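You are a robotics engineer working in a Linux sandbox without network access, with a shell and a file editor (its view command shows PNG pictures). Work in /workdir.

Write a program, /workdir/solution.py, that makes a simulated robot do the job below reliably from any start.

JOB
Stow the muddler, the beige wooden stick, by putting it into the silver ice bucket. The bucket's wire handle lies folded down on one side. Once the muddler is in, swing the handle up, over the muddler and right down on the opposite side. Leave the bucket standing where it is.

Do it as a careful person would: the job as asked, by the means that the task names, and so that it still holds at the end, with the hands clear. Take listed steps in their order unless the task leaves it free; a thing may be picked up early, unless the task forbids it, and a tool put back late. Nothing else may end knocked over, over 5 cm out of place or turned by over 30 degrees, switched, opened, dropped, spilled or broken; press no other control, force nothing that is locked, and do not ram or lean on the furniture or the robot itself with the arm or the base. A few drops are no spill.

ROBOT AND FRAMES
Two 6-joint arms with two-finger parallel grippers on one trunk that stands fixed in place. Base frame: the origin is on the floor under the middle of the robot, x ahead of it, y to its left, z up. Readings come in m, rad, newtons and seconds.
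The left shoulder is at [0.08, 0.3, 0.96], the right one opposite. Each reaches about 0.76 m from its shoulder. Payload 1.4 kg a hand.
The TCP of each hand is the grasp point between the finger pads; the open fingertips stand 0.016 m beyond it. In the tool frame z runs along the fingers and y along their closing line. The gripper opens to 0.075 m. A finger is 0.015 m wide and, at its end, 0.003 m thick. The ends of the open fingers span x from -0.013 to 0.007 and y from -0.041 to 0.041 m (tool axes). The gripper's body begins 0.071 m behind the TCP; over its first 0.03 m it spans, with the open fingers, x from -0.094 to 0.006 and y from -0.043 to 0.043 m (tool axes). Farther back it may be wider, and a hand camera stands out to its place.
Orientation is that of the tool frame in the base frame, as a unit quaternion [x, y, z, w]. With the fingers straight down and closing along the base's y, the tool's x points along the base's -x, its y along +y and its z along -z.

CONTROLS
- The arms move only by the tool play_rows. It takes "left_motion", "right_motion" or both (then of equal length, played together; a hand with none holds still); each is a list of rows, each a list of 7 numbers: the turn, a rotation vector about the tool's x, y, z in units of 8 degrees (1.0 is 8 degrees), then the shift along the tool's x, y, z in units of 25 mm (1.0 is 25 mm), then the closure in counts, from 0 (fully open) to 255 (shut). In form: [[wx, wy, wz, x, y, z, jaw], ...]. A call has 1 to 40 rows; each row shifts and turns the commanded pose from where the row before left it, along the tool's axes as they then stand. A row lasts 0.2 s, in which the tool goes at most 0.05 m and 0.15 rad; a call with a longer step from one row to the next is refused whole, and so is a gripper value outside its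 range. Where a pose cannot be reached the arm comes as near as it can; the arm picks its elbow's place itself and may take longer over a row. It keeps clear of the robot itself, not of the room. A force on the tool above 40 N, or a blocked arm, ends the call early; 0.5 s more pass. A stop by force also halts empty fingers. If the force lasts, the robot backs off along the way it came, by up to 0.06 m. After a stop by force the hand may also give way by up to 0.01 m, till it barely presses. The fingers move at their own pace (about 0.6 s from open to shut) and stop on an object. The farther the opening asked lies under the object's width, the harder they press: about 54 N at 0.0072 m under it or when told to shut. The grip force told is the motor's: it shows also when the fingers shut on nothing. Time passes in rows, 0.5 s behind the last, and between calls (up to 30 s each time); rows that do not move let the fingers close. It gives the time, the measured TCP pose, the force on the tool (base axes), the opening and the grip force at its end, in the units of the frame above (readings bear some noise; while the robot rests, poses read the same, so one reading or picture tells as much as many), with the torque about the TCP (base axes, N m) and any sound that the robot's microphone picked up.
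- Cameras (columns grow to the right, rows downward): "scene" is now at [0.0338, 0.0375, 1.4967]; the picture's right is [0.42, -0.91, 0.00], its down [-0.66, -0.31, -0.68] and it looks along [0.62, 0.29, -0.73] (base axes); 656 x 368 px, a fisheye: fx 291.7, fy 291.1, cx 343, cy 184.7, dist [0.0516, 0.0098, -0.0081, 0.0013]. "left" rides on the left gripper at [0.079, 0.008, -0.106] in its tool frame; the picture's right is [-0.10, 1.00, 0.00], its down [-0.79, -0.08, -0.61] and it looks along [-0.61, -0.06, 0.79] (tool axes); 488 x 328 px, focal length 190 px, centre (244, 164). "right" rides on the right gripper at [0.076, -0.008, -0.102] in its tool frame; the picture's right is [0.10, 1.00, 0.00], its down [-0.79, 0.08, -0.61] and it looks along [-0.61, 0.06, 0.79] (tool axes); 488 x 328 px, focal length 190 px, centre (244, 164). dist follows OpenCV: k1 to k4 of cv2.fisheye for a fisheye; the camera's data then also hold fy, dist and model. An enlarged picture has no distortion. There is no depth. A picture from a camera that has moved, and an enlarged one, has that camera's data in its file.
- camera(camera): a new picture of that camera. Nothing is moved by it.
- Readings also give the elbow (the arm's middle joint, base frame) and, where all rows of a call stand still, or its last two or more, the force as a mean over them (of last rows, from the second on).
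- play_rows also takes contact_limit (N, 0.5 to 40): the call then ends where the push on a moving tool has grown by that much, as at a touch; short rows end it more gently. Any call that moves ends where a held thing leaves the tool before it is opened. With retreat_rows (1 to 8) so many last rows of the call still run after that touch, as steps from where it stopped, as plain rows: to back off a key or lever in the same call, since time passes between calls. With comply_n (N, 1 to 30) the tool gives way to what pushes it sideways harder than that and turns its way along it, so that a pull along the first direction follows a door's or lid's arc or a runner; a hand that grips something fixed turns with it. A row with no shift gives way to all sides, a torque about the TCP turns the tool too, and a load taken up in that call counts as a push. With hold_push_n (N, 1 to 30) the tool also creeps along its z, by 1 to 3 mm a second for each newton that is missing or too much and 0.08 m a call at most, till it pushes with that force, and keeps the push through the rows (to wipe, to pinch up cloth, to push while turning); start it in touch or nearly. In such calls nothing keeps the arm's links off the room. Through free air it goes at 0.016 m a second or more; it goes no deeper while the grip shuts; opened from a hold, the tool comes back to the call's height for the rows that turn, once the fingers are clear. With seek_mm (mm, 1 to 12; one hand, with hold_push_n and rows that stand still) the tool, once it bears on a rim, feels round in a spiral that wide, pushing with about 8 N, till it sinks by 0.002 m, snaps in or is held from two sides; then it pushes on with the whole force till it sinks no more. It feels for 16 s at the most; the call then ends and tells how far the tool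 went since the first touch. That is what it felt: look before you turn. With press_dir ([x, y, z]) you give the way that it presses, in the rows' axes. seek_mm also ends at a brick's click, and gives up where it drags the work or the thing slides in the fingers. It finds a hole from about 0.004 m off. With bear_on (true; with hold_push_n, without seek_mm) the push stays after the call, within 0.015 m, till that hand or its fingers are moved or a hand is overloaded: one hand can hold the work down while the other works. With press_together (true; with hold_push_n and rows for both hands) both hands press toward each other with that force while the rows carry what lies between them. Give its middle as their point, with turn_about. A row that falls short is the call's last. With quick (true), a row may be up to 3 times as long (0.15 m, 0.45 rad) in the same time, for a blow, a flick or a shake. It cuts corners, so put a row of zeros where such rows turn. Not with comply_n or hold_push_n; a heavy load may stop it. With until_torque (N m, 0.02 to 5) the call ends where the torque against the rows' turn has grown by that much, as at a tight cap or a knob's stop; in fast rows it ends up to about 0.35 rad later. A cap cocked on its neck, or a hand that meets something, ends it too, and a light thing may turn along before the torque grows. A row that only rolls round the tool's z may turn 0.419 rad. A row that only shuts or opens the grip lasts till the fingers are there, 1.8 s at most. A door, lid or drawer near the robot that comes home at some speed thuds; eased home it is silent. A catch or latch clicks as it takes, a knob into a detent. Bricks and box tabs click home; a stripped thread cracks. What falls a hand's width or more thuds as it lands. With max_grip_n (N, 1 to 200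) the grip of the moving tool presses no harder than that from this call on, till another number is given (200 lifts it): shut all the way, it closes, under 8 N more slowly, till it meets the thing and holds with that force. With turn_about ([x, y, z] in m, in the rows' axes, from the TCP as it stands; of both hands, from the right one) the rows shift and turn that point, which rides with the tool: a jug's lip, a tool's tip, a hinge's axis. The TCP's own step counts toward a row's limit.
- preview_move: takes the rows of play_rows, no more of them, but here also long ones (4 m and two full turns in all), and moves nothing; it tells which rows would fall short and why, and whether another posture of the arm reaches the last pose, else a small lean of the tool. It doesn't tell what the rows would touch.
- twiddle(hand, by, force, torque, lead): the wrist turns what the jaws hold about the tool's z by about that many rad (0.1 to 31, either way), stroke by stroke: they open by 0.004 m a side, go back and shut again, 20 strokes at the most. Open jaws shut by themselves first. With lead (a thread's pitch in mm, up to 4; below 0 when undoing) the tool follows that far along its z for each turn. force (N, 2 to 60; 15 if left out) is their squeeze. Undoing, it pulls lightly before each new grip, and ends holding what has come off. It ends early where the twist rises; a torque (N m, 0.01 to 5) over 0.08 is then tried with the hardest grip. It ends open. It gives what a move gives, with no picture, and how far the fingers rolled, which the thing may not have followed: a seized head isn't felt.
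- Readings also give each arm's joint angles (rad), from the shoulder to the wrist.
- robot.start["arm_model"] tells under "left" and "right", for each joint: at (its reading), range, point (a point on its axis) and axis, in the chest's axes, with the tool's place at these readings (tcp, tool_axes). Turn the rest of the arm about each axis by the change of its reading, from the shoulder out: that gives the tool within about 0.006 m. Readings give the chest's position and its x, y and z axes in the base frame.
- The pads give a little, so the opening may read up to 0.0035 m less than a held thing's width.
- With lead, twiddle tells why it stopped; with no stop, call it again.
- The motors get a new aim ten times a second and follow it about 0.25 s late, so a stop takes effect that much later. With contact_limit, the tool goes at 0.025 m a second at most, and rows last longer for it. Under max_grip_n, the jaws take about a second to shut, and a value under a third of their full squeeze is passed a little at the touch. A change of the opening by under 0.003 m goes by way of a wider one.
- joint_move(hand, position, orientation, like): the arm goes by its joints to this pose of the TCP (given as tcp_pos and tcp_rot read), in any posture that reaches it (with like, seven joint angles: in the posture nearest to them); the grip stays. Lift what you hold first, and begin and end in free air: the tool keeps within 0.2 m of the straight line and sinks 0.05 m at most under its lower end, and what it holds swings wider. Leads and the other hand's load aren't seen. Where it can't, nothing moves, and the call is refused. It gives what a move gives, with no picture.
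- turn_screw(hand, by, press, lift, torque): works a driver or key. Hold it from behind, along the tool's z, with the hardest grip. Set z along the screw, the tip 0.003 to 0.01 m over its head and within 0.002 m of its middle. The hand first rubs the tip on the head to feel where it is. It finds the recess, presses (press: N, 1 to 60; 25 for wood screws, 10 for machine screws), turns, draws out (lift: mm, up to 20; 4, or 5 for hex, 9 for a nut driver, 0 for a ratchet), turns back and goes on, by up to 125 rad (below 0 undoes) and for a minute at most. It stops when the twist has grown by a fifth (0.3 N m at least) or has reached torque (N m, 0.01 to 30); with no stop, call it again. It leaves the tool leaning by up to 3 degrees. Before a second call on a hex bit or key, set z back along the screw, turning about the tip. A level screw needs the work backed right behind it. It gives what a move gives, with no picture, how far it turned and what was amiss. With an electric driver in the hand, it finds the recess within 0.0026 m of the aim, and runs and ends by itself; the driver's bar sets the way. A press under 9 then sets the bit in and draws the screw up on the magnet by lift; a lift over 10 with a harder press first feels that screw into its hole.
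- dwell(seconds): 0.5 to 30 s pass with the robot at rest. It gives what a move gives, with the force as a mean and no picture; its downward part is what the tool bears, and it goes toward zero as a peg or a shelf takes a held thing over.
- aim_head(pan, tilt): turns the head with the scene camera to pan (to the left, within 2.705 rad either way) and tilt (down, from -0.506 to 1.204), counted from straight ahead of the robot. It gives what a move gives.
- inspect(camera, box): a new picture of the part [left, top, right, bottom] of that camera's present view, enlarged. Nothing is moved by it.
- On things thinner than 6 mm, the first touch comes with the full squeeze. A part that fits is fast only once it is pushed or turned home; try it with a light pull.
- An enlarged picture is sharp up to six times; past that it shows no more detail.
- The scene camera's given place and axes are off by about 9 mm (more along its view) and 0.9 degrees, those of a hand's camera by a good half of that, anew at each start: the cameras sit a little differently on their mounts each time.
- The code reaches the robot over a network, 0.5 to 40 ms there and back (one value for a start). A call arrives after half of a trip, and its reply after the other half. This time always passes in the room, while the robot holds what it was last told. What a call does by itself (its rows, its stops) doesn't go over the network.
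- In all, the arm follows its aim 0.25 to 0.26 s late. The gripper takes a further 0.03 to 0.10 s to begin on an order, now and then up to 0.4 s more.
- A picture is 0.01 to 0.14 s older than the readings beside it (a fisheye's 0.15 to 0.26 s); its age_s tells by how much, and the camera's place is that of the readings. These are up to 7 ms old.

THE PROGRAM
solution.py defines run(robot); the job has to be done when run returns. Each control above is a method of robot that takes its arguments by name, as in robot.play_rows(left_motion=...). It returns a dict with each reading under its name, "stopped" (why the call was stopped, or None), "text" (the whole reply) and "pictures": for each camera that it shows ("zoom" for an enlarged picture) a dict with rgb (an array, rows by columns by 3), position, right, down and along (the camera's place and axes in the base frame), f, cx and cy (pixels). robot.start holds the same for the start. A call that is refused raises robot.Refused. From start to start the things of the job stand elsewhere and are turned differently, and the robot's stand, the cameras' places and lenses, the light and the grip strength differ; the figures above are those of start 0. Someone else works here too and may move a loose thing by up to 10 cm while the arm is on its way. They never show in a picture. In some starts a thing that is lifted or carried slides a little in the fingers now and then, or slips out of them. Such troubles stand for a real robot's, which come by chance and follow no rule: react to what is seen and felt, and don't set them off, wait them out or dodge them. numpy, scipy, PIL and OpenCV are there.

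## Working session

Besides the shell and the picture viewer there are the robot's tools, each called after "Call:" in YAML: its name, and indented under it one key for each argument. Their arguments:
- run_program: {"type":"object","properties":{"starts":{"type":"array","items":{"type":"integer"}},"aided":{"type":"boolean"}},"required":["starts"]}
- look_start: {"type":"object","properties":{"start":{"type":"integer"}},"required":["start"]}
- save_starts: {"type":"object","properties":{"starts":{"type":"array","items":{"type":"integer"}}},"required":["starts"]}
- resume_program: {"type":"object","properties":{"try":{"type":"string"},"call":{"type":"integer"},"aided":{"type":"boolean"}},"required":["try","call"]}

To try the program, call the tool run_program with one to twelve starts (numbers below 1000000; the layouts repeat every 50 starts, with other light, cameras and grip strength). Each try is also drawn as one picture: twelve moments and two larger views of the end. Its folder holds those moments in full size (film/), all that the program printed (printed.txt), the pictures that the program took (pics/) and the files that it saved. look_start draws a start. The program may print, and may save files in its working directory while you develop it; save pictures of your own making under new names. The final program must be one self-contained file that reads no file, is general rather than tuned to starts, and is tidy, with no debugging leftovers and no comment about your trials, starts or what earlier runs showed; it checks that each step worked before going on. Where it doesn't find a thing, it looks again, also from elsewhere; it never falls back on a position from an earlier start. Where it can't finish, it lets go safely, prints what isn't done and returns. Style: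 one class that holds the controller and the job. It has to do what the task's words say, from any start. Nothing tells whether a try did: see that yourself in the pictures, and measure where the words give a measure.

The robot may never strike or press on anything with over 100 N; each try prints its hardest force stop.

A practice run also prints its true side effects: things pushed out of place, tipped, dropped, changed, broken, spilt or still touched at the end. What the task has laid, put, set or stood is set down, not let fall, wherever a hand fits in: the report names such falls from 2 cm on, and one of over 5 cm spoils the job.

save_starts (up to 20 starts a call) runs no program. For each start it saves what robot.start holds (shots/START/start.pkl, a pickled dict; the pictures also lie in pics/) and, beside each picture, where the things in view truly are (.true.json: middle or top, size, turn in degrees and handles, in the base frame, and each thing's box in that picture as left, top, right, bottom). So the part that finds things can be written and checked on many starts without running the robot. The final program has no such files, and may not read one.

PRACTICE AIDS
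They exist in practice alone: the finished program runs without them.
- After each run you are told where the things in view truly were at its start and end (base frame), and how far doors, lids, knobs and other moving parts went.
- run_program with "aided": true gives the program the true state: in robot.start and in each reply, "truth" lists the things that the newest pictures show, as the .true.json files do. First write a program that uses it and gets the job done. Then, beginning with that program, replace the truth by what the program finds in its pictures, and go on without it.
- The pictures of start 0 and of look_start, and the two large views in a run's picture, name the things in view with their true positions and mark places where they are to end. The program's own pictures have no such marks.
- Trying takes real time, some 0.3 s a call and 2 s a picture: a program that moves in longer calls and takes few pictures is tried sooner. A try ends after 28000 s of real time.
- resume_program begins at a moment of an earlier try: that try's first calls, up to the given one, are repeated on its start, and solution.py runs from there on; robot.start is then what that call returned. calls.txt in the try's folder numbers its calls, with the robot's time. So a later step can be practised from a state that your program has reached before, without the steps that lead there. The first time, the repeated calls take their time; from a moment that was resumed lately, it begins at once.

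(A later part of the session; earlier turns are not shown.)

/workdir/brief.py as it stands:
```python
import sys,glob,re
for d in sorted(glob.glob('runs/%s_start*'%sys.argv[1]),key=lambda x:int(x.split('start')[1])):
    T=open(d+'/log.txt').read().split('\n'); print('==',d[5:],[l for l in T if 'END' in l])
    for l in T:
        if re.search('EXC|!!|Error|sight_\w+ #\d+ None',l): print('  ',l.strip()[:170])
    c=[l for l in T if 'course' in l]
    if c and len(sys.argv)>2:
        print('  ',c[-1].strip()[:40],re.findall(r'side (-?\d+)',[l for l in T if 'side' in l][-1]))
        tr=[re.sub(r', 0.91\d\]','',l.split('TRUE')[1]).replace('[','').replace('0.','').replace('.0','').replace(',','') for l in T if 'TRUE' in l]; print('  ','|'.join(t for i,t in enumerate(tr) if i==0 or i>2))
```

Call:
run_program:
  starts: [26,22,27,28,30,32,33,34]
  aided: true

```text
start 26: the program ran to its end; ended at 302 s after 120 calls; force stops 0; side effects: none; picture: runs/033_start26/film.png
truly, at the start (base frame, m): muddler middle [0.679, -0.241, 0.834], turned -176.0 degrees; ice bucket middle [0.635, 0.019, 0.915], turned -147.0 degrees; ice bucket handle middle [0.601, 0.073, 0.987], turned to 93.0 degrees (shut 93.0, open -93.0); top tool unit drawer middle [0.78, -0.222, 0.692], slid to 0.0 (shut 0.0, open 0.475); jigger middle [0.83, -0.335, 0.864], turned -90.0 degrees
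truly, at the end (base frame, m): muddler middle [0.617, 0.006, 0.915], turned 7.0 degrees; ice bucket middle [0.635, 0.005, 0.915], turned -150.0 degrees; ice bucket handle middle [0.667, -0.049, 0.987], turned to -93.0 degrees (shut 93.0, open -93.0); shot glass middle [0.835, 0.43, 0.85], turned -90.0 degrees; jigger middle [0.83, -0.335, 0.864], turned -90.0 degrees; shot glass middle [0.835, 0.51, 0.85], turned -90.0 degrees; tumbler middle [0.845, -0.45, 0.866], turned -90.0 degrees
truly, parts that move: ice bucket handle turns from 93 (shut) to -93 (open) degrees: 93 at the start, -93 to 93 on the way, -93 at the end; top tool unit drawer slides from 0 (shut) to 475 (open) mm: 0 at the start, 0 to 0 on the way, 0 at the end; second tool unit drawer slides from 0 (shut) to 475 (open) mm: 0 at the start, 0 to 0 on the way, 0 at the end
Done: the muddler is in the bucket and the handle lies on the other side.

start 22: the program ran to its end; ended at 295 s after 117 calls; force stops 0; side effects: none; picture: runs/033_start22/film.png
truly, at the start (base frame, m): muddler middle [0.609, -0.303, 0.834], turned -150.0 degrees; ice bucket middle [0.606, -0.015, 0.915], turned -86.0 degrees; ice bucket handle middle [0.542, -0.019, 0.987], turned to 93.0 degrees (shut 93.0, open -93.0); jigger middle [0.78, -0.285, 0.864], turned -90.0 degrees; garnish dish middle [0.795, 0.28, 0.835], turned -88.0 degrees; top tool unit drawer middle [0.73, -0.172, 0.692], slid to 0.0 (shut 0.0, open 0.475); bar spoon middle [0.755, -0.093, 0.824], turned -88.0 degrees; tumbler middle [0.795, -0.4, 0.866], turned -90.0 degrees
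truly, at the end (base frame, m): muddler middle [0.612, -0.007, 0.904], turned -58.0 degrees; ice bucket middle [0.609, -0.015, 0.915], turned -85.0 degrees; ice bucket handle middle [0.673, -0.008, 0.987], turned to -93.0 degrees (shut 93.0, open -93.0); shot glass middle [0.785, 0.48, 0.85], turned -90.0 degrees; shot glass middle [0.785, 0.56, 0.85], turned -90.0 degrees; tumbler middle [0.795, -0.4, 0.866], turned -90.0 degrees; jigger middle [0.78, -0.285, 0.864], turned -90.0 degrees; cocktail cherry middle [0.811, 0.35, 0.833], turned -90.0 degrees; garnish dish middle [0.795, 0.28, 0.835], turned -88.0 degrees; tumbler middle [0.807, -0.52, 0.866], turned -90.0 degrees; cocktail cherry middle [0.811, 0.282, 0.833], turned 10.0 degrees; tumbler middle [0.795, -0.64, 0.866], turned -90.0 degrees; cocktail cherry middle [0.811, 0.214, 0.833], turned 110.0 degrees
truly, parts that move: ice bucket handle turns from 93 (shut) to -93 (open) degrees: 93 at the start, -93 to 93 on the way, -93 at the end; top tool unit drawer slides from 0 (shut) to 475 (open) mm: 0 at the start, 0 to 0 on the way, 0 at the end; second tool unit drawer slides from 0 (shut) to 475 (open) mm: 0 at the start, 0 to 0 on the way, 0 at the end
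Done: the muddler is in the bucket and the handle lies on the other side.

start 27: the program ran to its end; ended at 264 s after 106 calls; force stops 0; side effects: none; picture: runs/033_start27/film.png
truly, at the start (base frame, m): muddler middle [0.605, -0.303, 0.834], turned 82.0 degrees; ice bucket middle [0.622, 0.015, 0.915], turned -60.0 degrees; ice bucket handle middle [0.566, -0.016, 0.987], turned to 93.0 degrees (shut 93.0, open -93.0); jigger middle [0.83, -0.285, 0.864], turned -90.0 degrees; top tool unit drawer middle [0.78, -0.172, 0.692], slid to 0.0 (shut 0.0, open 0.475)
truly, at the end (base frame, m): muddler middle [0.626, 0.021, 0.903], turned 153.0 degrees; ice bucket middle [0.628, 0.02, 0.915], turned -58.0 degrees; ice bucket handle middle [0.681, 0.055, 0.987], turned to -93.0 degrees (shut 93.0, open -93.0); shot glass middle [0.835, 0.48, 0.85], turned -90.0 degrees; tumbler middle [0.845, -0.4, 0.866], turned -90.0 degrees; jigger middle [0.83, -0.285, 0.864], turned -90.0 degrees
truly, parts that move: ice bucket handle turns from 93 (shut) to -93 (open) degrees: 93 at the start, -93 to 93 on the way, -93 at the end; top tool unit drawer slides from 0 (shut) to 475 (open) mm: 0 at the start, 0 to 0 on the way, 0 at the end; second tool unit drawer slides from 0 (shut) to 475 (open) mm: 0 at the start, 0 to 0 on the way, 0 at the end
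Done: the muddler is in the bucket and the handle lies on the other side.

start 28: the program ran to its end; ended at 360 s after 151 calls; force stops 0; side effects: none; picture: runs/033_start28/film.png
truly, at the start (base frame, m): muddler middle [0.553, -0.093, 0.833], turned -10.0 degrees; ice bucket middle [0.607, 0.062, 0.915], turned -88.0 degrees; ice bucket handle middle [0.543, 0.061, 0.987], turned to 93.0 degrees (shut 93.0, open -93.0); jigger middle [0.78, -0.285, 0.864], turned -90.0 degrees; garnish dish middle [0.795, 0.28, 0.835], turned -88.0 degrees; top tool unit drawer middle [0.73, -0.172, 0.692], slid to 0.0 (shut 0.0, open 0.475); tumbler middle [0.795, -0.4, 0.866], turned -90.0 degrees; shot glass middle [0.785, 0.48, 0.85], turned -90.0 degrees
truly, at the end (base frame, m): muddler middle [0.606, 0.062, 0.906], turned 3.0 degrees; ice bucket middle [0.61, 0.062, 0.915], turned -88.0 degrees; ice bucket handle middle [0.674, 0.066, 0.987], turned to -93.0 degrees (shut 93.0, open -93.0); tumbler middle [0.795, -0.4, 0.866], turned -90.0 degrees; shot glass middle [0.785, 0.48, 0.85], turned -90.0 degrees; jigger middle [0.78, -0.285, 0.864], turned -90.0 degrees; shot glass middle [0.785, 0.56, 0.85], turned -90.0 degrees; tumbler middle [0.807, -0.52, 0.866], turned -90.0 degrees; cocktail cherry middle [0.779, 0.248, 0.833], turned 60.0 degrees; garnish dish middle [0.795, 0.28, 0.835], turned -88.0 degrees; ice cube middle [0.641, 0.091, 0.836], turned 36.0 degrees; cocktail cherry middle [0.811, 0.282, 0.833], turned 10.0 degrees; ice cube middle [0.61, 0.062, 0.836], turned -81.0 degrees; tumbler middle [0.795, -0.64, 0.866], turned -90.0 degrees
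truly, parts that move: ice bucket handle turns from 93 (shut) to -93 (open) degrees: 93 at the start, -93 to 93 on the way, -93 at the end; top tool unit drawer slides from 0 (shut) to 475 (open) mm: 0 at the start, 0 to 0 on the way, 0 at the end; second tool unit drawer slides from 0 (shut) to 475 (open) mm: 0 at the start, 0 to 0 on the way, 0 at the end
Done: the muddler is in the bucket and the handle lies on the other side.

start 30: the program ran to its end; ended at 271 s after 107 calls; force stops 0; side effects: none; picture: runs/033_start30/film.png
truly, at the start (base frame, m): muddler middle [0.632, -0.047, 0.834], turned 171.0 degrees; ice bucket middle [0.622, 0.208, 0.915], turned -144.0 degrees; ice bucket handle middle [0.585, 0.26, 0.987], turned to 93.0 degrees (shut 93.0, open -93.0); jigger middle [0.83, -0.285, 0.864], turned -90.0 degrees; top tool unit drawer middle [0.78, -0.172, 0.692], slid to 0.0 (shut 0.0, open 0.475)
truly, at the end (base frame, m): muddler middle [0.617, 0.21, 0.904], turned 3.0 degrees; ice bucket middle [0.623, 0.206, 0.915], turned -143.0 degrees; ice bucket handle middle [0.662, 0.156, 0.987], turned to -93.0 degrees (shut 93.0, open -93.0); shot glass middle [0.835, 0.48, 0.85], turned -90.0 degrees; tumbler middle [0.845, -0.4, 0.866], turned -90.0 degrees; shot glass middle [0.835, 0.56, 0.85], turned -90.0 degrees; jigger middle [0.83, -0.285, 0.864], turned -90.0 degrees
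truly, parts that move: ice bucket handle turns from 93 (shut) to -93 (open) degrees: 93 at the start, -93 to 93 on the way, -93 at the end; top tool unit drawer slides from 0 (shut) to 475 (open) mm: 0 at the start, 0 to 0 on the way, 0 at the end; second tool unit drawer slides from 0 (shut) to 475 (open) mm: 0 at the start, 0 to 0 on the way, 0 at the end
Done: the muddler is in the bucket and the handle lies on the other side.

start 32: the program ran to its end; ended at 417 s after 159 calls; force stops 0; side effects: none; picture: runs/033_start32/film.png
truly, at the start (base frame, m): muddler middle [0.648, -0.114, 0.834], turned -55.0 degrees; ice bucket middle [0.599, 0.17, 0.915], turned -116.0 degrees; ice bucket handle middle [0.542, 0.199, 0.987], turned to 93.0 degrees (shut 93.0, open -93.0); jigger middle [0.78, -0.285, 0.864], turned -90.0 degrees; garnish dish middle [0.795, 0.28, 0.835], turned -88.0 degrees; top tool unit drawer middle [0.73, -0.172, 0.692], slid to 0.0 (shut 0.0, open 0.475); tumbler middle [0.795, -0.4, 0.866], turned -90.0 degrees; cocktail cherry middle [0.811, 0.282, 0.833], turned 10.0 degrees; bar spoon middle [0.755, -0.068, 0.824], turned -88.0 degrees; shot glass middle [0.785, 0.48, 0.85], turned -90.0 degrees
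truly, at the end (base frame, m): muddler middle [0.601, 0.17, 0.902], turned 156.0 degrees; ice bucket middle [0.603, 0.168, 0.915], turned -116.0 degrees; ice bucket handle middle [0.661, 0.141, 0.987], turned to -93.0 degrees (shut 93.0, open -93.0); ice cube middle [0.622, 0.207, 0.836], turned 71.0 degrees; ice cube middle [0.645, 0.175, 0.836], turned 10.0 degrees; shot glass middle [0.785, 0.48, 0.85], turned -90.0 degrees; tumbler middle [0.795, -0.4, 0.866], turned -90.0 degrees; shot glass middle [0.785, 0.56, 0.85], turned -90.0 degrees; jigger middle [0.78, -0.285, 0.864], turned -90.0 degrees; cocktail cherry middle [0.811, 0.35, 0.833], turned -90.0 degrees; tumbler middle [0.807, -0.52, 0.866], turned -90.0 degrees; garnish dish middle [0.795, 0.28, 0.835], turned -88.0 degrees; cocktail cherry middle [0.811, 0.282, 0.833], turned 10.0 degrees; tumbler middle [0.795, -0.64, 0.866], turned -90.0 degrees
truly, parts that move: ice bucket handle turns from 93 (shut) to -93 (open) degrees: 93 at the start, -93 to 93 on the way, -93 at the end; top tool unit drawer slides from 0 (shut) to 475 (open) mm: 0 at the start, 0 to 0 on the way, 0 at the end; second tool unit drawer slides from 0 (shut) to 475 (open) mm: 0 at the start, 0 to 0 on the way, 0 at the end; third tool unit drawer slides from 0 (shut) to 475 (open) mm: 0 at the start, 0 to 0 on the way, 0 at the end
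Done: the muddler is in the bucket and the handle lies on the other side.

start 33: the program ran to its end; ended at 275 s after 105 calls; force stops 0; side effects: none; picture: runs/033_start33/film.png
truly, at the start (base frame, m): muddler middle [0.548, -0.145, 0.834], turned -97.0 degrees; ice bucket middle [0.574, 0.167, 0.915], turned -121.0 degrees; ice bucket handle middle [0.52, 0.201, 0.987], turned to 93.0 degrees (shut 93.0, open -93.0); jigger middle [0.78, -0.235, 0.864], turned -90.0 degrees; garnish dish middle [0.795, 0.33, 0.835], turned -88.0 degrees; tumbler middle [0.795, -0.35, 0.866], turned -90.0 degrees; top tool unit drawer middle [0.73, -0.122, 0.692], slid to 0.0 (shut 0.0, open 0.475); tumbler middle [0.807, -0.47, 0.866], turned -90.0 degrees
truly, at the end (base frame, m): muddler middle [0.57, 0.16, 0.904], turned -23.0 degrees; ice bucket middle [0.578, 0.164, 0.915], turned -119.0 degrees; ice bucket handle middle [0.634, 0.133, 0.987], turned to -93.0 degrees (shut 93.0, open -93.0); ice cube middle [0.599, 0.201, 0.836], turned 68.0 degrees; ice cube middle [0.62, 0.172, 0.836], turned 5.0 degrees; cocktail cherry middle [0.779, 0.366, 0.833], turned -40.0 degrees; ice cube middle [0.596, 0.124, 0.836], turned -52.0 degrees; shot glass middle [0.785, 0.53, 0.85], turned -90.0 degrees; garnish dish middle [0.795, 0.33, 0.835], turned -88.0 degrees; cocktail cherry middle [0.811, 0.4, 0.833], turned -90.0 degrees; tumbler middle [0.795, -0.35, 0.866], turned -90.0 degrees; tumbler middle [0.807, -0.47, 0.866], turned -90.0 degrees; cocktail cherry middle [0.811, 0.332, 0.833], turned 10.0 degrees; shot glass middle [0.785, 0.61, 0.85], turned -90.0 degrees; tumbler middle [0.795, -0.59, 0.866], turned -90.0 degrees;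 jigger middle [0.78, -0.235, 0.864], turned -90.0 degrees
truly, parts that move: ice bucket handle turns from 93 (shut) to -93 (open) degrees: 93 at the start, -93 to 93 on the way, -93 at the end; top tool unit drawer slides from 0 (shut) to 475 (open) mm: 0 at the start, 0 to 0 on the way, 0 at the end; second tool unit drawer slides from 0 (shut) to 475 (open) mm: 0 at the start, 0 to 0 on the way, 0 at the end
Done: the muddler is in the bucket and the handle lies on the other side.

start 34: the program ran to its end; ended at 280 s after 110 calls; force stops 0; side effects: none; picture: runs/033_start34/film.png
truly, at the start (base frame, m): muddler middle [0.674, -0.011, 0.834], turned -21.0 degrees; ice bucket middle [0.64, 0.205, 0.915], turned -78.0 degrees; ice bucket handle middle [0.577, 0.193, 0.987], turned to 93.0 degrees (shut 93.0, open -93.0); jigger middle [0.83, -0.235, 0.864], turned -90.0 degrees; tumbler middle [0.845, -0.35, 0.866], turned -90.0 degrees
truly, at the end (base frame, m): muddler middle [0.641, 0.206, 0.902], turned -167.0 degrees; ice bucket middle [0.644, 0.206, 0.915], turned -78.0 degrees; ice bucket handle middle [0.706, 0.22, 0.987], turned to -93.0 degrees (shut 93.0, open -93.0); ice cube middle [0.673, 0.237, 0.836], turned 48.0 degrees; ice cube middle [0.644, 0.206, 0.836], turned -71.0 degrees; ice cube middle [0.612, 0.177, 0.836], turned -131.0 degrees; ice cube middle [0.653, 0.164, 0.836], turned -71.0 degrees; ice cube middle [0.685, 0.192, 0.836], turned -11.0 degrees; tumbler middle [0.845, -0.35, 0.866], turned -90.0 degrees; tumbler middle [0.857, -0.47, 0.866], turned -90.0 degrees; shot glass middle [0.835, 0.53, 0.85], turned -90.0 degrees; cocktail cherry middle [0.829, 0.298, 0.833], turned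 60.0 degrees; jigger middle [0.83, -0.235, 0.864], turned -90.0 degrees
truly, parts that move: ice bucket handle turns from 93 (shut) to -93 (open) degrees: 93 at the start, -93 to 93 on the way, -93 at the end; top tool unit drawer slides from 0 (shut) to 475 (open) mm: 0 at the start, 0 to 0 on the way, 0 at the end; second tool unit drawer slides from 0 (shut) to 475 (open) mm: 0 at the start, 0 to 0 on the way, 0 at the end
Done: the muddler is in the bucket and the handle lies on the other side.
```

```bash
cd /workdir && python3 -W ignore brief.py 033 1 | cut -c1-200 | head -70; grep -n "put_in" -A32 runs/033_start26/log.txt | cut -c1-250 | head -45
```

```text
== 033_start22 [' END t 294.6 calls 117']
   - sight_bucket #66 None ('B [ 0.6016 -0.0141] true ([0.606, -0.015, 0.915], -176.0, 0, 93.0) side -176 bias (array([ 0. ,  0.1,  0.3,  0.8,  0.4, -1. ]), np.float64(-1.4)
   !! 68 play_rows None ["left hand out of reach, approached as far as the arm can: row 1 (row 1: the arm can't take that pose from this posture; short by 0.0 m and 0.07 rad
   EXC stow RuntimeError('a move of the left arm failed: out of reach') 624
   course 1.8 right 0.0 -1 -68.0 [  40   40 ['-176']
    606 -014 -85 0 93| 606 -014 -85 0 93| 606 -014 -85 0 93| 606 -015 -85 0 53.3| 608 -015 -85 0 -69.4| 609 -015 -85 0 -93
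== 033_start26 [' END t 301.6 calls 120']
   - sight_lying #31 None ('true', ([0.667, -0.318, 0.832], -171.0, 144), [0.0, 0.0]) 0.1s
   EXC stow RuntimeError('the muddler could not be picked up') 951
   - sight_bucket #66 None ('B [0.6534 0.0251] true ([0.635, 0.019, 0.915], 123.0, 0, 93.0) side 122 bias (array([ 0.4, -0.4, -0. , -2.9,  1.3,  1. ]), np.float64(1.7))', [0
   - sight_bucket #73 None ('B [0.6541 0.0245] true ([0.635, 0.019, 0.915], 123.0, 0, 93.0) side 122 bias (array([ 0.2, -0.2, -0. , -3. ,  1.1,  1.1]), np.float64(3.2))', [0
   - sight_bucket #77 None ('B [0.6542 0.025 ] true ([0.635, 0.019, 0.915], 123.0, 0, 93.0) side 122 bias (array([ 0.1, -0.3, -0.1, -3. ,  1. ,  1.1]), np.float64(3.4))', []
   course 2.9 left 0.0 -1 -68.0 [  40   40  ['122']
    63 015 -144 0 93| 63 015 -144 0 93| 63 015 -144 0 93| 632 012 -144 0 52.8| 634 006 -150 0 -63| 635 005 -150 0 -93
== 033_start27 [' END t 263.2 calls 106']
   - sight_bucket #64 None ('B [0.6295 0.0142] true ([0.622, 0.015, 0.915], -150.0, 0, 93.0) side -149 bias (array([ 0.2, -0. ,  0. , -0.8, -0.1,  0.9]), np.float64(2.8))', 
   course 2.9 left -15.0 1 -68.0 [  40   40 ['-149']
    622 015 -60 0 93| 622 015 -60 0 93| 622 015 -60 0 93| 627 017 -60 0 55.4| 626 019 -58 0 -64.9| 628 02 -58 0 -93
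== 033_start28 [' END t 359.9 calls 151']
   EXC stow RuntimeError('the muddler could not be picked up') 951
   - sight_bucket #110 None ('B [0.6034 0.0617] true ([0.607, 0.062, 0.915], -178.0, 0, 93.0) side -177 bias (array([-0.2,  0.4, -0.2,  1.3,  0.2,  2.9]), np.float64(0.8))',
   course 1.6 left 0.0 1 -68.0 [  40   40   ['-177']
    607 062 -88 0 93| 607 062 -88 0 93| 607 062 -88 0 93| 609 062 -89 0 53.7| 609 062 -88 0 -66.7| 61 062 -88 0 -93
== 033_start30 [' END t 270.4 calls 107']
   course 1.8 left 15.0 -1 -68.0 [  40   40 ['127']
    622 208 -144 0 93| 622 208 -144 0 93| 622 208 -144 0 93| 623 207 -143 0 53.2| 623 207 -143 0 -66| 623 206 -143 0 -93
== 033_start32 [' END t 416.6 calls 159']
   - sight_lying #32 None ('true', ([0.598, -0.118, 0.833], -56.0, 54), [0.0, 0.0]) 0.1s
   EXC stow RuntimeError('the muddler could not be picked up') 951
   EXC fold_over RuntimeError('the handle is not between the fingers') 1177
   course 1.6 left 0.0 -1 -68.0 [  40   40  ['154']
    599 17 -116 0 93| 599 17 -116 0 93| 599 17 -116 0 93| 599 17 -116 0 93| 599 17 -116 0 93| 599 17 -116 0 93| 599 17 -116 0 93| 599 17 -116 0 93| 599 17 -116 0 93| 6 169 -116 0 52.9| 602 169 -116 0 
== 033_start33 [' END t 274.3 calls 105']
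   course 1.6 left 0.0 -1 -68.0 [  40   40  ['151']
    574 167 -121 0 93| 574 167 -121 0 93| 574 167 -121 0 93| 576 166 -121 0 51.2| 577 164 -119 0 -65.9| 578 164 -119 0 -93
== 033_start34 [' END t 279.2 calls 110']
   course 1.6 left 0.0 1 -68.0 [  40   40   ['-168']
    64 205 -78 0 93| 64 205 -78 0 93| 64 205 -78 0 93| 644 206 -78 0 54.4| 643 206 -78 0 -65.7| 644 206 -78 0 -93
91:   > put_in (left) call 63 t 152.0
92-     - plan_entry #63 (5.1435, (6.3181, 0.0873, 0.7854, 0.3840))  0.3s
93-     . follow left #64 [0.493 0.02  1.173] err [ 0.6 -0.9 -7.4] F [3.5, -1.9, 1.3] gap 0.0202
94-     - sight_stick #65 ([0.5534 0.0204 1.1074], [-0.6719 -0.0325  0.7399]) ('true', ([0.531, 0.014, 1.109], 1.0, 53), [0.98]) 0.3s
95-     - check_hold #65 None ([0.0455 0.     0.0702], [-0.5991 -0.0121 -0.8006]) 0.3s
96-     - sight_bucket #66 None ('B [0.6534 0.0251] true ([0.635, 0.019, 0.915], 123.0, 0, 93.0) side 122 bias (array([ 0.4, -0.4, -0. , -2.9,  1.3,  1. ]), np.float64(1.7))', [0.0, 0.0, 0.17]) 1.5s
97-     > survey (left, 1) call 66 t 162.6
98-       . follow left #68 [ 0.495 -0.004  1.082] err [-0.5  0.  -5.8] F [2.1, -2.5, 1.2] gap 0.0202
99-       - sight_bucket #69 arr(180,) ('B [0.6541 0.0245] true ([0.635, 0.019, 0.915], 123.0, 0, 93.0) side 122 bias (array([ 0.2, -0.2, -0. , -3. ,  1.1,  1.1]), np.float64(3.2))', [0.85, 0.84]) 0.4s
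100-     < survey #69 arr(180,)  2.2s
101-     - plan_entry #69 (6.4980, (6.3181, 0.0873, 0.6109, 0.3840))  0.4s
102-     . follow left #71 [0.513 0.021 1.194] err [ 0.2 -1.2 -0.6] F [0.4, 0.1, -0.9] gap 0.0202
103-     - sight_stick #72 ([0.5702 0.0191 1.1278], [-0.6042 -0.0064  0.7968]) ('true', ([0.544, 0.015, 1.132], 0.0, 59), [1.0]) 0.5s
104-     - check_hold #72 None ([ 0.0447 -0.0007  0.0747], [-0.5694 -0.0042 -0.822 ]) 0.5s
105-     - sight_bucket #73 None ('B [0.6541 0.0245] true ([0.635, 0.019, 0.915], 123.0, 0, 93.0) side 122 bias (array([ 0.2, -0.2, -0. , -3. ,  1.1,  1.1]), np.float64(3.2))', [0.0, 0.06, 0.11]) 1.3s
106-     . follow left #74 [0.563 0.023 1.128] err [-1.4  0.3  3.5] F [-3.1, 2.2, -2.1] gap 0.0202
107-     - sight_stick #75 ([0.6127 0.0234 1.0606], [-0.54   -0.0146  0.8415]) ('true', ([0.584, 0.017, 1.066], 1.0, 64), [0.99]) 0.5s
108-     - check_hold #75 None ([ 0.0431 -0.0007  0.0762], [-0.5422  0.     -0.8403]) 0.5s
109-     - sight_bucket #76 arr(180,) ('B [0.6542 0.025 ] true ([0.635, 0.019, 0.915], 123.0, 0, 93.0) side 122 bias (array([ 0.1, -0.3, -0.1, -3. ,  1. ,  1.1]), np.float64(3.4))', [0.92]) 0.2s
110-     . follow left #77 [0.618 0.028 1.02 ] err [ 0.2  1.2 -0. ] F [-1.8, 0.3, 0.7] gap 0.0202
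111-     - sight_bucket #77 None ('B [0.6542 0.025 ] true ([0.635, 0.019, 0.915], 123.0, 0, 93.0) side 122 bias (array([ 0.1, -0.3, -0.1, -3. ,  1. ,  1.1]), np.float64(3.4))', []) 0.0s
112-     . follow left #78 [0.628 0.032 0.961] err [ 1.9 -4.  36.6] F [-6.3, 1.1, 5.5] gap 0.0202
113-     - grip #79 None ('left', (0.0262,), 0.0261, 0.0, 'F', [0.9, -0.1, 1.8]) 0.0s
114-     - grip #80 None ('left', (0.048,), 0.0482, 0.2, 'F', [-1.7, 0.3, 1.0]) 0.0s
115-     - let_go #80 None (None, array([0.6324, 0.0302, 0.9723])) 0.0s
116-     . follow left #81 [0.601 0.03  0.997] err [ 5.  -2.  -0.2] F [6.4, -3.9, 1.2] gap 0.0482
117:   < put_in #81   10.6s
118-   > look_inside (left) call 81 t 215.9
119-     - grip #82 None ('left', (0.075,), 0.0749, 0.0, 'F', [3.0, -1.8, -0.3]) 0.0s
120-     . follow left #84 [0.589 0.094 1.089] err [-0.7  1.6 -4.2] F [-10.0, 1.2, -5.1] gap 0.0749
121-     - sight_bucket #85 arr(180,) ('B [0.6541 0.0234] true ([0.63, 0.015, 0.915], 126.0, 0, 93.0) side 122 bias (array([ 0.4,  0. , -0.4, -3.2,  1.5,  0.5]), np.float64(2.8))', [0.96]) 0.2s
122-   < look_inside #86 True  2.9s
123- < stow #86   25.4s
124- > fold_over () call 86 t 228.9
125-   > draw_back () call 86 t 228.9
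126-     . follow left #87 [0.44 0.43 1.  ] err [-0.1 -0.7  0.8] F [3.9, 1.0, 1.0] gap 0.0749
127-     . follow right #88 [ 0.44 -0.43  1.  ] err [-0.5  1.5  5.4] F [-0.6, -0.2, -1.0] gap 0.0481
128-   < draw_back #88   0.1s
129-   - find_bucket #91 arr(180,) ('B [0.6541 0.0234] true ([0.63, 0.015, 0.915], 126.0, 0, 93.0) side 122 bias ', [0.82]) 0.7s
130-   - handle_at #91 True  0.8s
131-   > swing () call 91 t 239.7
132-     course 9.0 left -15.0 1 -60.0 [  20   20   10    0  -10  -10  -10  -30  -50  -70  -90 -110 -120 -130 -140] [-24 -24 -24 -24 -24 -36 -36 -36 -24 -24 -12   0   0   0   0]
133-     course 6.3 left -15.0 -1 -60.0 [  40   40   20   10    0  -10  -10  -30  -50  -70  -90 -110 -120 -130 -140] [-24 -24 -24 -24 -24 -24 -36 -36 -36 -36 -36 -36 -36 -36 -36]
134-     course 2.9 left 0.0 -1 -68.0 [  40   40   30   20   10    0  -10  -30  -50  -70  -90 -110 -120 -130 -140 -140] [-12 -12 -12 -12 -12 -12 -12 -24 -24 -24 -24 -24 -24 -24 -24 -36]
135-       TRUE [0.63, 0.015, 0.915] -144.0 0 93.0
```

View /workdir/runs/033_start26/film.png

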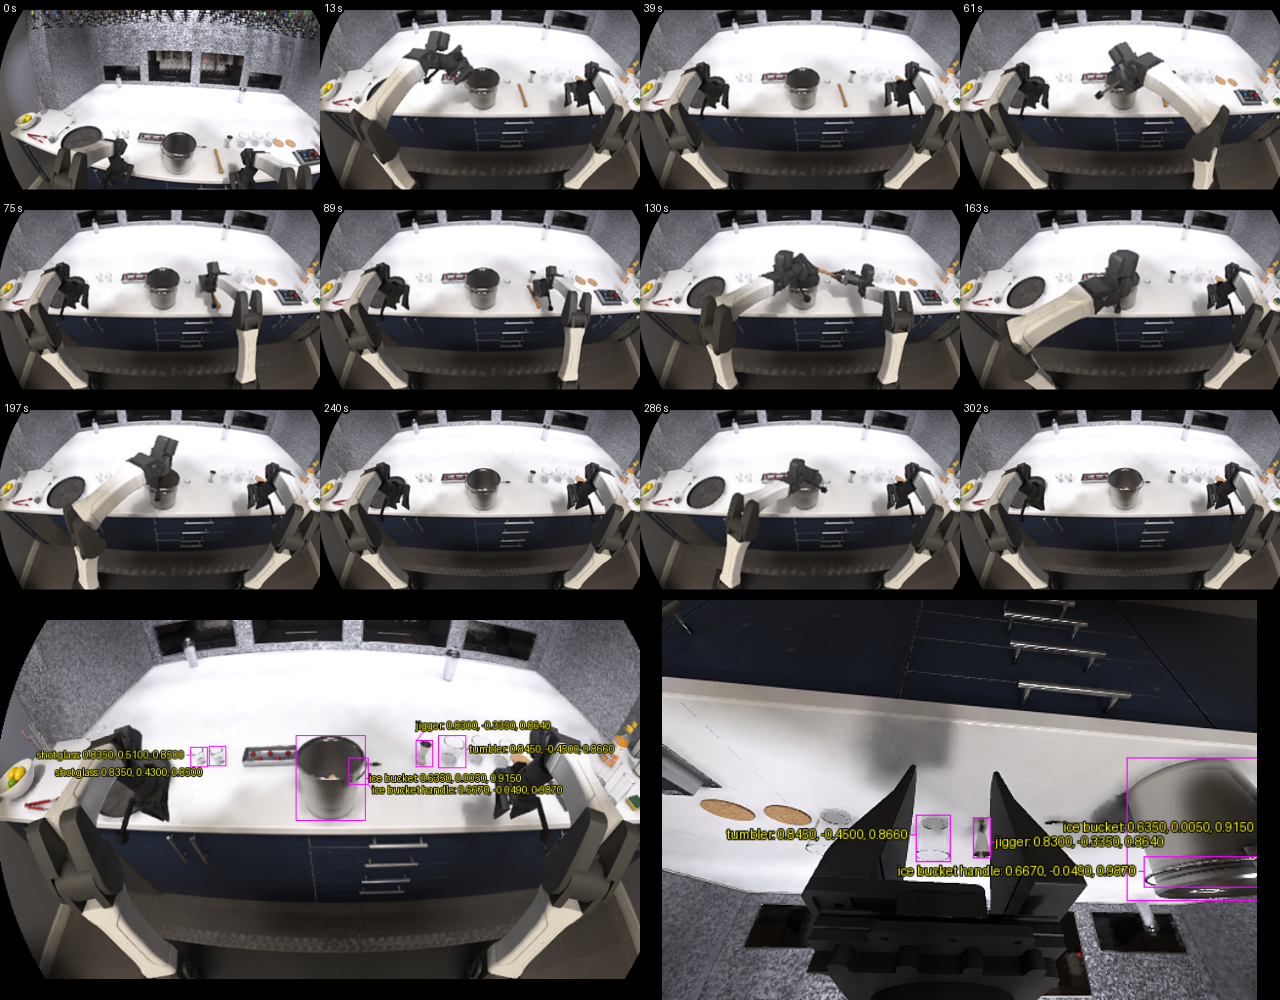

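```bash
cd /workdir && sed -n '135,175p' runs/033_start26/log.txt | cut -c1-200; grep -n "stow ()" -A75 runs/033_start28/log.txt | grep -v "follow\|plan_" | cut -c1-200 | head -70
```

```text
       TRUE [0.63, 0.015, 0.915] -144.0 0 93.0
     . follow right #93 [ 0.44 -0.43  1.  ] err [-0.5  1.6  5.5] F [-0.7, -0.5, -0.6] gap 0.0481
     - grip #94 None ('left', (0.06,), 0.0602, 0.2, 'F', [2.9, 0.4, 1.9]) 0.0s
       TRUE [0.63, 0.015, 0.915] -144.0 0 93.0
     . follow left #96 [0.577 0.129 1.045] err [ 3.4 -0.2  5.2] F [-1.3, 0.4, 0.7] gap 0.0602
     - sight_bucket #97 arr(180,) ('B [0.6542 0.0222] true ([0.63, 0.015, 0.915], 126.0, 0, 93.0) side 122 bias (array([ 0.6,  0.2, -0.7, -3.2,  1.6,  0.5]), np.float64(2.7))', [0.93]) 0.2s
       TRUE [0.63, 0.015, 0.915] -144.0 0 93.0
     . follow left #99 [0.585 0.12  0.995] err [-0.2  0.7  0.2] F [1.2, 0.6, 2.1] gap 0.0602
     - sight_bucket #100 arr(180,) ('B [0.6539 0.0221] true ([0.63, 0.015, 0.915], 126.0, 0, 93.0) side 122 bias (array([ 0.6,  0.2, -0.7, -3.1,  1.6,  0.4]), np.float64(2.8))', [0.73, 0.7]) 0.4s
       TRUE [0.63, 0.015, 0.915] -144.0 0 93.0
     . follow left #102 [0.595 0.11  0.995] err [-1.2  0.3 -3.4] F [-5.5, 1.1, -1.2] gap 0.0602
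     - sight_bucket #103 arr(180,) ('B [0.6536 0.022 ] true ([0.63, 0.015, 0.915], 126.0, 0, 93.0) side 122 bias (array([ 0.6,  0.2, -0.7, -3.1,  1.6,  0.4]), np.float64(2.8))', [0.73, 0.7]) 0.4s
       TRUE [0.63, 0.015, 0.915] -144.0 0 93.0
     . follow left #105 [0.605 0.1   0.995] err [-0.7  1.7 -0.1] F [-6.0, 1.8, -0.7] gap 0.0602
       TRUE [0.632, 0.012, 0.915] -144.0 0 52.8
     . follow left #107 [0.61  0.084 1.059] err [-0.9  1.5 -4. ] F [4.6, -0.4, 1.4] gap 0.0122
     - grip #108 None ('left', (0, 2), 0.004, 6.2, 'F', [-0.8, 1.2, 0.6]) 0.0s
       TRUE [0.634, 0.006, 0.915] -150.0 0 -60.3
     . follow left #111 [ 0.7   -0.06   1.028] err [ 1.7 -1.3 14.3] F [-3.0, 2.6, -0.4] gap 0.0062
     - grip #112 None ('left', (0.012,), 0.0121, 0.2, 'F', [-5.1, 2.5, -0.5]) 0.0s
       TRUE [0.635, 0.005, 0.915] -150.0 0 -93.0
     . follow left #114 [ 0.674 -0.05   1.039] err [ 1.   0.2 -4.6] F [9.1, -3.8, 1.3] gap 0.0121
   < swing #114   2.9s
   > draw_back () call 114 t 286.3
     . follow left #115 [ 0.64  -0.035  1.045] err [-0.4  0.4 -3.1] F [7.6, -3.3, 0.1] gap 0.0121
     . follow left #116 [0.44 0.43 1.  ] err [-2.4 -0.5 -2.3] F [2.0, 0.0, -1.0] gap 0.0121
     . follow right #117 [ 0.44 -0.43  1.  ] err [0.2 2.3 6.2] F [-1.4, 0.2, -1.2] gap 0.0481
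   < draw_back #117   2.3s
   - find_bucket #120 arr(180,) ('B [0.6536 0.022 ] true ([0.635, 0.005, 0.915], 120.0, 0, -93.0) side 122 bias ', [0.74]) 0.6s
   - handle_at #120 True  2.9s
 < fold_over #120   6.6s
 END t 301.6 calls 120
28: > stow () call 27 t 84.2
29-   - find_muddler #30 ([ 0.5648 -0.0881  0.833 ], [-0.9851  0.1722 -0.    ]) ('true', ([0.553, -0.093, 0.833], -10.0, 0), [0.96, 0.62]) 0.6s
32-   > pick (right, ([ 0.5648 -0.0881  0.833 ], [-0.9851  0.1722 -0.    ])) call 30 t 85.2
34-     - grip #31 None ('right', (0.048,), 0.0479, 0.0, 'F', [2.4, 0.3, -0.7]) 0.0s
36-     - sight_lying #33 ([ 0.5562 -0.094   0.8266], [-0.9861  0.1659 -0.    ]) ('true', ([0.553, -0.093, 0.833], -10.0, 0), [1.0, 0.9]) 0.6s
38-     - sight_lying #35 ([ 0.5541 -0.0934  0.829 ], [-0.9861  0.1659 -0.    ]) ('true', ([0.553, -0.093, 0.833], -10.0, 0), [1.0, 0.84]) 0.6s
40-     - sight_lying #37 ([ 0.5439 -0.0915  0.8298], [-0.9862  0.1654 -0.    ]) ('true', ([0.553, -0.093, 0.833], -10.0, 0), [0.97, 0.42]) 0.8s
43-     - grip #39 None ('right', (0.048,), 0.0479, 0.0, 'F', [4.6, 1.7, 0.5]) 0.0s
45-     - sight_lying #41 ([ 0.5529 -0.0935  0.8271], [-0.9862  0.1658 -0.    ]) ('true', ([0.553, -0.093, 0.833], -10.0, 0), [1.0, 0.87]) 0.6s
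47-     - sight_lying #43 ([ 0.5526 -0.0952  0.8282], [-0.9856  0.1689 -0.    ]) ('true', ([0.553, -0.093, 0.833], -10.0, 0), [0.99, 0.84]) 0.7s
49-     - sight_lying #45 ([ 0.5437 -0.0919  0.8294], [-0.9863  0.165  -0.    ]) ('true', ([0.553, -0.093, 0.833], -10.0, 0), [0.91, 0.49]) 0.7s
52-     - grip #47 None ('right', (0.048,), 0.0479, 0.0, 'F', [3.6, 0.9, -0.1]) 0.0s
54-     - sight_lying #49 ([ 0.5527 -0.0955  0.8272], [-0.9856  0.169  -0.    ]) ('true', ([0.553, -0.093, 0.833], -10.0, 0), [1.0, 0.87]) 0.7s
56-     - sight_lying #51 ([ 0.5538 -0.0955  0.8277], [-0.9857  0.1687 -0.    ]) ('true', ([0.553, -0.093, 0.833], -10.0, 0), [1.0, 0.88]) 0.7s
58-     - sight_lying #53 ([ 0.5441 -0.0914  0.8297], [-0.9862  0.1654 -0.    ]) ('true', ([0.553, -0.093, 0.833], -10.0, 0), [0.97, 0.51]) 0.8s
60-   EXC stow RuntimeError('the muddler could not be picked up') 951
61- > draw_back () call 54 t 132.0
64- < draw_back #56   1.4s
65: > stow () call 56 t 139.3
66-   - find_muddler #59 ([ 0.565  -0.0882  0.833 ], [-0.9851  0.172  -0.    ]) ('true', ([0.553, -0.093, 0.833], -10.0, 0), [0.97, 0.62]) 0.9s
69-   > pick (right, ([ 0.565  -0.0882  0.833 ], [-0.9851  0.172  -0.    ])) call 59 t 140.3
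71-     - grip #60 None ('right', (0.048,), 0.0479, 0.0, 'F', [0.4, 0.3, -0.6]) 0.0s
73-     - sight_lying #62 ([ 0.5558 -0.0935  0.8268], [-0.9864  0.1642 -0.    ]) ('true', ([0.553, -0.093, 0.833], -10.0, 0), [1.0, 0.89]) 0.7s
75-     - sight_lying #64 ([ 0.5549 -0.0928  0.8281], [-0.9863  0.1647 -0.    ]) ('true', ([0.553, -0.093, 0.833], -10.0, 0), [1.0, 0.84]) 0.6s
77-     - sight_lying #66 ([ 0.5438 -0.091   0.8296], [-0.9863  0.165  -0.    ]) ('true', ([0.553, -0.093, 0.833], -10.0, 0), [1.0, 0.41]) 0.7s
80-     - grip #68 None ('right', (0.048,), 0.0479, 0.1, 'F', [3.0, 1.7, -0.8]) 0.0s
82-     - sight_lying #70 ([ 0.5559 -0.0935  0.8265], [-0.9862  0.1653 -0.    ]) ('true', ([0.553, -0.093, 0.833], -10.0, 0), [1.0, 0.88]) 0.5s
84-     - sight_lying #72 ([ 0.5536 -0.0958  0.829 ], [-0.9852  0.1714 -0.    ]) ('true', ([0.553, -0.093, 0.833], -10.0, 0), [0.99, 0.86]) 0.6s
86-     - sight_lying #74 ([ 0.5439 -0.092   0.8298], [-0.986   0.1669 -0.    ]) ('true', ([0.553, -0.093, 0.833], -10.0, 0), [0.98, 0.43]) 0.5s
89-     - grip #76 None ('right', (0.048,), 0.0479, 0.0, 'F', [5.6, 1.1, 0.0]) 0.0s
91-     - sight_lying #78 ([ 0.555  -0.0957  0.8266], [-0.986   0.1665 -0.    ]) ('true', ([0.553, -0.093, 0.833], -10.0, 0), [1.0, 0.9]) 0.7s
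93-     - sight_lying #80 ([ 0.5559 -0.0955  0.8268], [-0.986   0.1666 -0.    ]) ('true', ([0.553, -0.093, 0.833], -10.0, 0), [1.0, 0.89]) 0.9s
95-     - sight_lying #82 ([ 0.5525 -0.0924  0.8272], [-0.9866  0.1634 -0.    ]) ('true', ([0.553, -0.093, 0.833], -10.0, 0), [1.0, 0.87]) 0.5s
97-     - grip #84 None ('right', (0, 5), 0.0182, 7.3, 'F', [-3.7, -1.3, 4.6]) 0.0s
98-     - grip #85 None ('right', (0,), 0.017, 59.6, 'F', [-5.8, -2.9, 4.2]) 0.0s
100-     - sight_stick #87 ([ 0.5477 -0.0999  0.8714], [-0.9868  0.162  -0.001 ]) ('true', ([0.547, -0.097, 0.875], -9.0, 1), [1.0]) 0.5s
101-     - check_hold #87 None ([0.0093 0.0001 0.0072], [ 0.9383 -0.01   -0.3456]) 0.5s
102-   < pick #87   11.4s
111-   - best_slant #87 0.4363  2.5s
112-   > hand_over (right, 0.4363) call 87 t 193.8
115-     - sight_stick #89 ([ 0.5899 -0.2289  0.9083], [-0.9495  0.2828  0.1358]) ('true', ([0.59, -0.226, 0.91], -17.0, 52), [1.0]) 0.5s
116-     - check_hold #89 None ([0.0086 0.0007 0.0065], [ 0.9361 -0.0052 -0.3517]) 0.5s
117-     - grip #90 None ('left', (0.048,), 0.0477, 0.1, 'F', [0.2, -0.3, 0.1]) 0.0s
119-     - sight_stick #93 ([ 0.5801 -0.2263  0.9126], [-0.9392  0.3183  0.1288]) ('true', ([0.591, -0.231, 0.91], -17.0, 52), [0.96]) 0.5s
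121-     - sight_stick #95 ([ 0.5834 -0.2243  0.9133], [-0.9392  0.3193  0.126 ]) ('true', ([0.591, -0.231, 0.91], -17.0, 52), [0.95]) 0.4s
123-     - sight_stick #97 ([ 0.585  -0.2263  0.914 ], [-0.9426  0.3082  0.1284]) ('true', ([0.591, -0.231, 0.911], -17.0, 52), [0.93]) 0.4s
124-     - grip #98 None ('left', (0,), 0.0208, 59.8, 'F', [-3.7, 4.0, 1.6]) 0.0s
125-     - grip #99 None ('right', (0.048,), 0.0484, 0.0, 'F', [3.4, -0.5, -1.0]) 0.0s
128-     - sight_stick #102 ([ 0.5851 -0.226   0.9103], [-0.9408  0.3112  0.134 ]) ('true', ([0.592, -0.231, 0.907], -17.0, 52), [1.0]) 0.5s
129-     - check_hold #102 None ([0.0331 0.0009 0.0757], [-0.4311 -0.0058 -0.9023]) 0.5s
130-   < hand_over #102   10.6s
132-   > put_in (left) call 102 t 241.0
135-     - sight_stick #105 ([0.4941 0.0533 1.1029], [-0.6443 -0.0132  0.7646]) ('true', ([0.49, 0.053, 1.099], 3.0, 59), [1.0]) 0.4s
136-     - check_hold #105 None ([ 0.0399 -0.0004  0.075 ], [-0.4867  0.0167 -0.8734]) 0.4s
137-     - sight_bucket #106 arr(180,) ('B [0.603  0.0612] true ([0.607, 0.062, 0.915], -178.0, 0, 93.0) side -177 bias (array([-0. ,  0.4, -0.2,  1.3,  0.3,  2.9]), np.float64(0.8))', [0.89]) 0.2s
139-     - sight_stick #108 ([0.5473 0.0602 1.0446], [-0.5073 -0.0472  0.8605]) ('true', ([0.545, 0.058, 1.042], 6.0, 62), [0.99]) 0.4s
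140-     - check_hold #108 None ([ 0.0427 -0.0002  0.0733], [-0.5729  0.008  -0.8196]) 0.4s
```

```bash
cd /workdir && cat rec.py && python3 -W ignore rec.py 033_start28:35,37,82,87
```

```text
from job import *
import pickle,glob,sys
from PIL import Image,ImageDraw
np.set_printoptions(precision=4,suppress=True,linewidth=200)
def load(d):
    R=pickle.load(open(d+'/rec.pkl','rb'))
    for r in R:
        p=r['pic']; p['rgb']=cv2.imdecode(r['png'],1)
        if 'gripper' in p: h,w=p['rgb'].shape[:2]; p['gripper']=np.unpackbits(p['gripper'])[:h*w].reshape(h,w).astype(bool)
        r['dir']=d
    return R
def draw(r,out=None):
    p=r['pic']; im=p['rgb'].copy(); out=out or r['out']
    def put(pts,c):
        for u in project(p,pts):
            if np.all(np.abs(u)<3000): cv2.circle(im,tuple(u.astype(int)),1,c,-1)
    if r['kind']=='stick':
        lab=wood_patches(p)[0]>0; e=lab&~ndimage.binary_erosion(lab); im[e]=(0,255,0)
        put(stick_points(r['args'][0]),(0,0,255)); put(stick_points(out[0]),(255,0,0))
    else:
        c=r['args'][0]+out[0][:3]; T=Rotation.from_rotvec(out[0][3:]).as_matrix(); eye=(p['position']-c)@T
        put(c+rim_outline(eye,60)[0]@T.T,(255,0,0)); put(c+wall_outline(eye)[0]@T.T,(0,255,0))
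    if 'gripper' in p: g=p['gripper']; im[g&~ndimage.binary_erosion(g)]=(0,255,255)
    cv2.putText(im,'%s #%d %.2f'%(r['dir'].split('/')[-1],r['n'],out[-1]),(3,14),0,0.5,(255,0,255),1)
    return im
def sheet(ims,cols,w=488,name='o.png'):
    ims=[cv2.resize(i,(w,int(i.shape[0]*w/i.shape[1])),interpolation=cv2.INTER_AREA) for i in ims]; h=max(i.shape[0] for i in ims)
    W=np.zeros((h*((len(ims)+cols-1)//cols),w*cols,3),np.uint8)
    for k,i in enumerate(ims): W[k//cols*h:k//cols*h+i.shape[0],k%cols*w:k%cols*w+w]=i
    Image.fromarray(W).save(name)
if __name__=='__main__':
    ims=[]
    for a in sys.argv[1:]:
        d,ns=a.split(':'); R=load('runs/'+d)
        for n in ns.split(','): ims.append(draw(max([r for r in R if r['n']==int(n)],key=lambda r:r['out'][-1])))
    sheet(ims,3)
```

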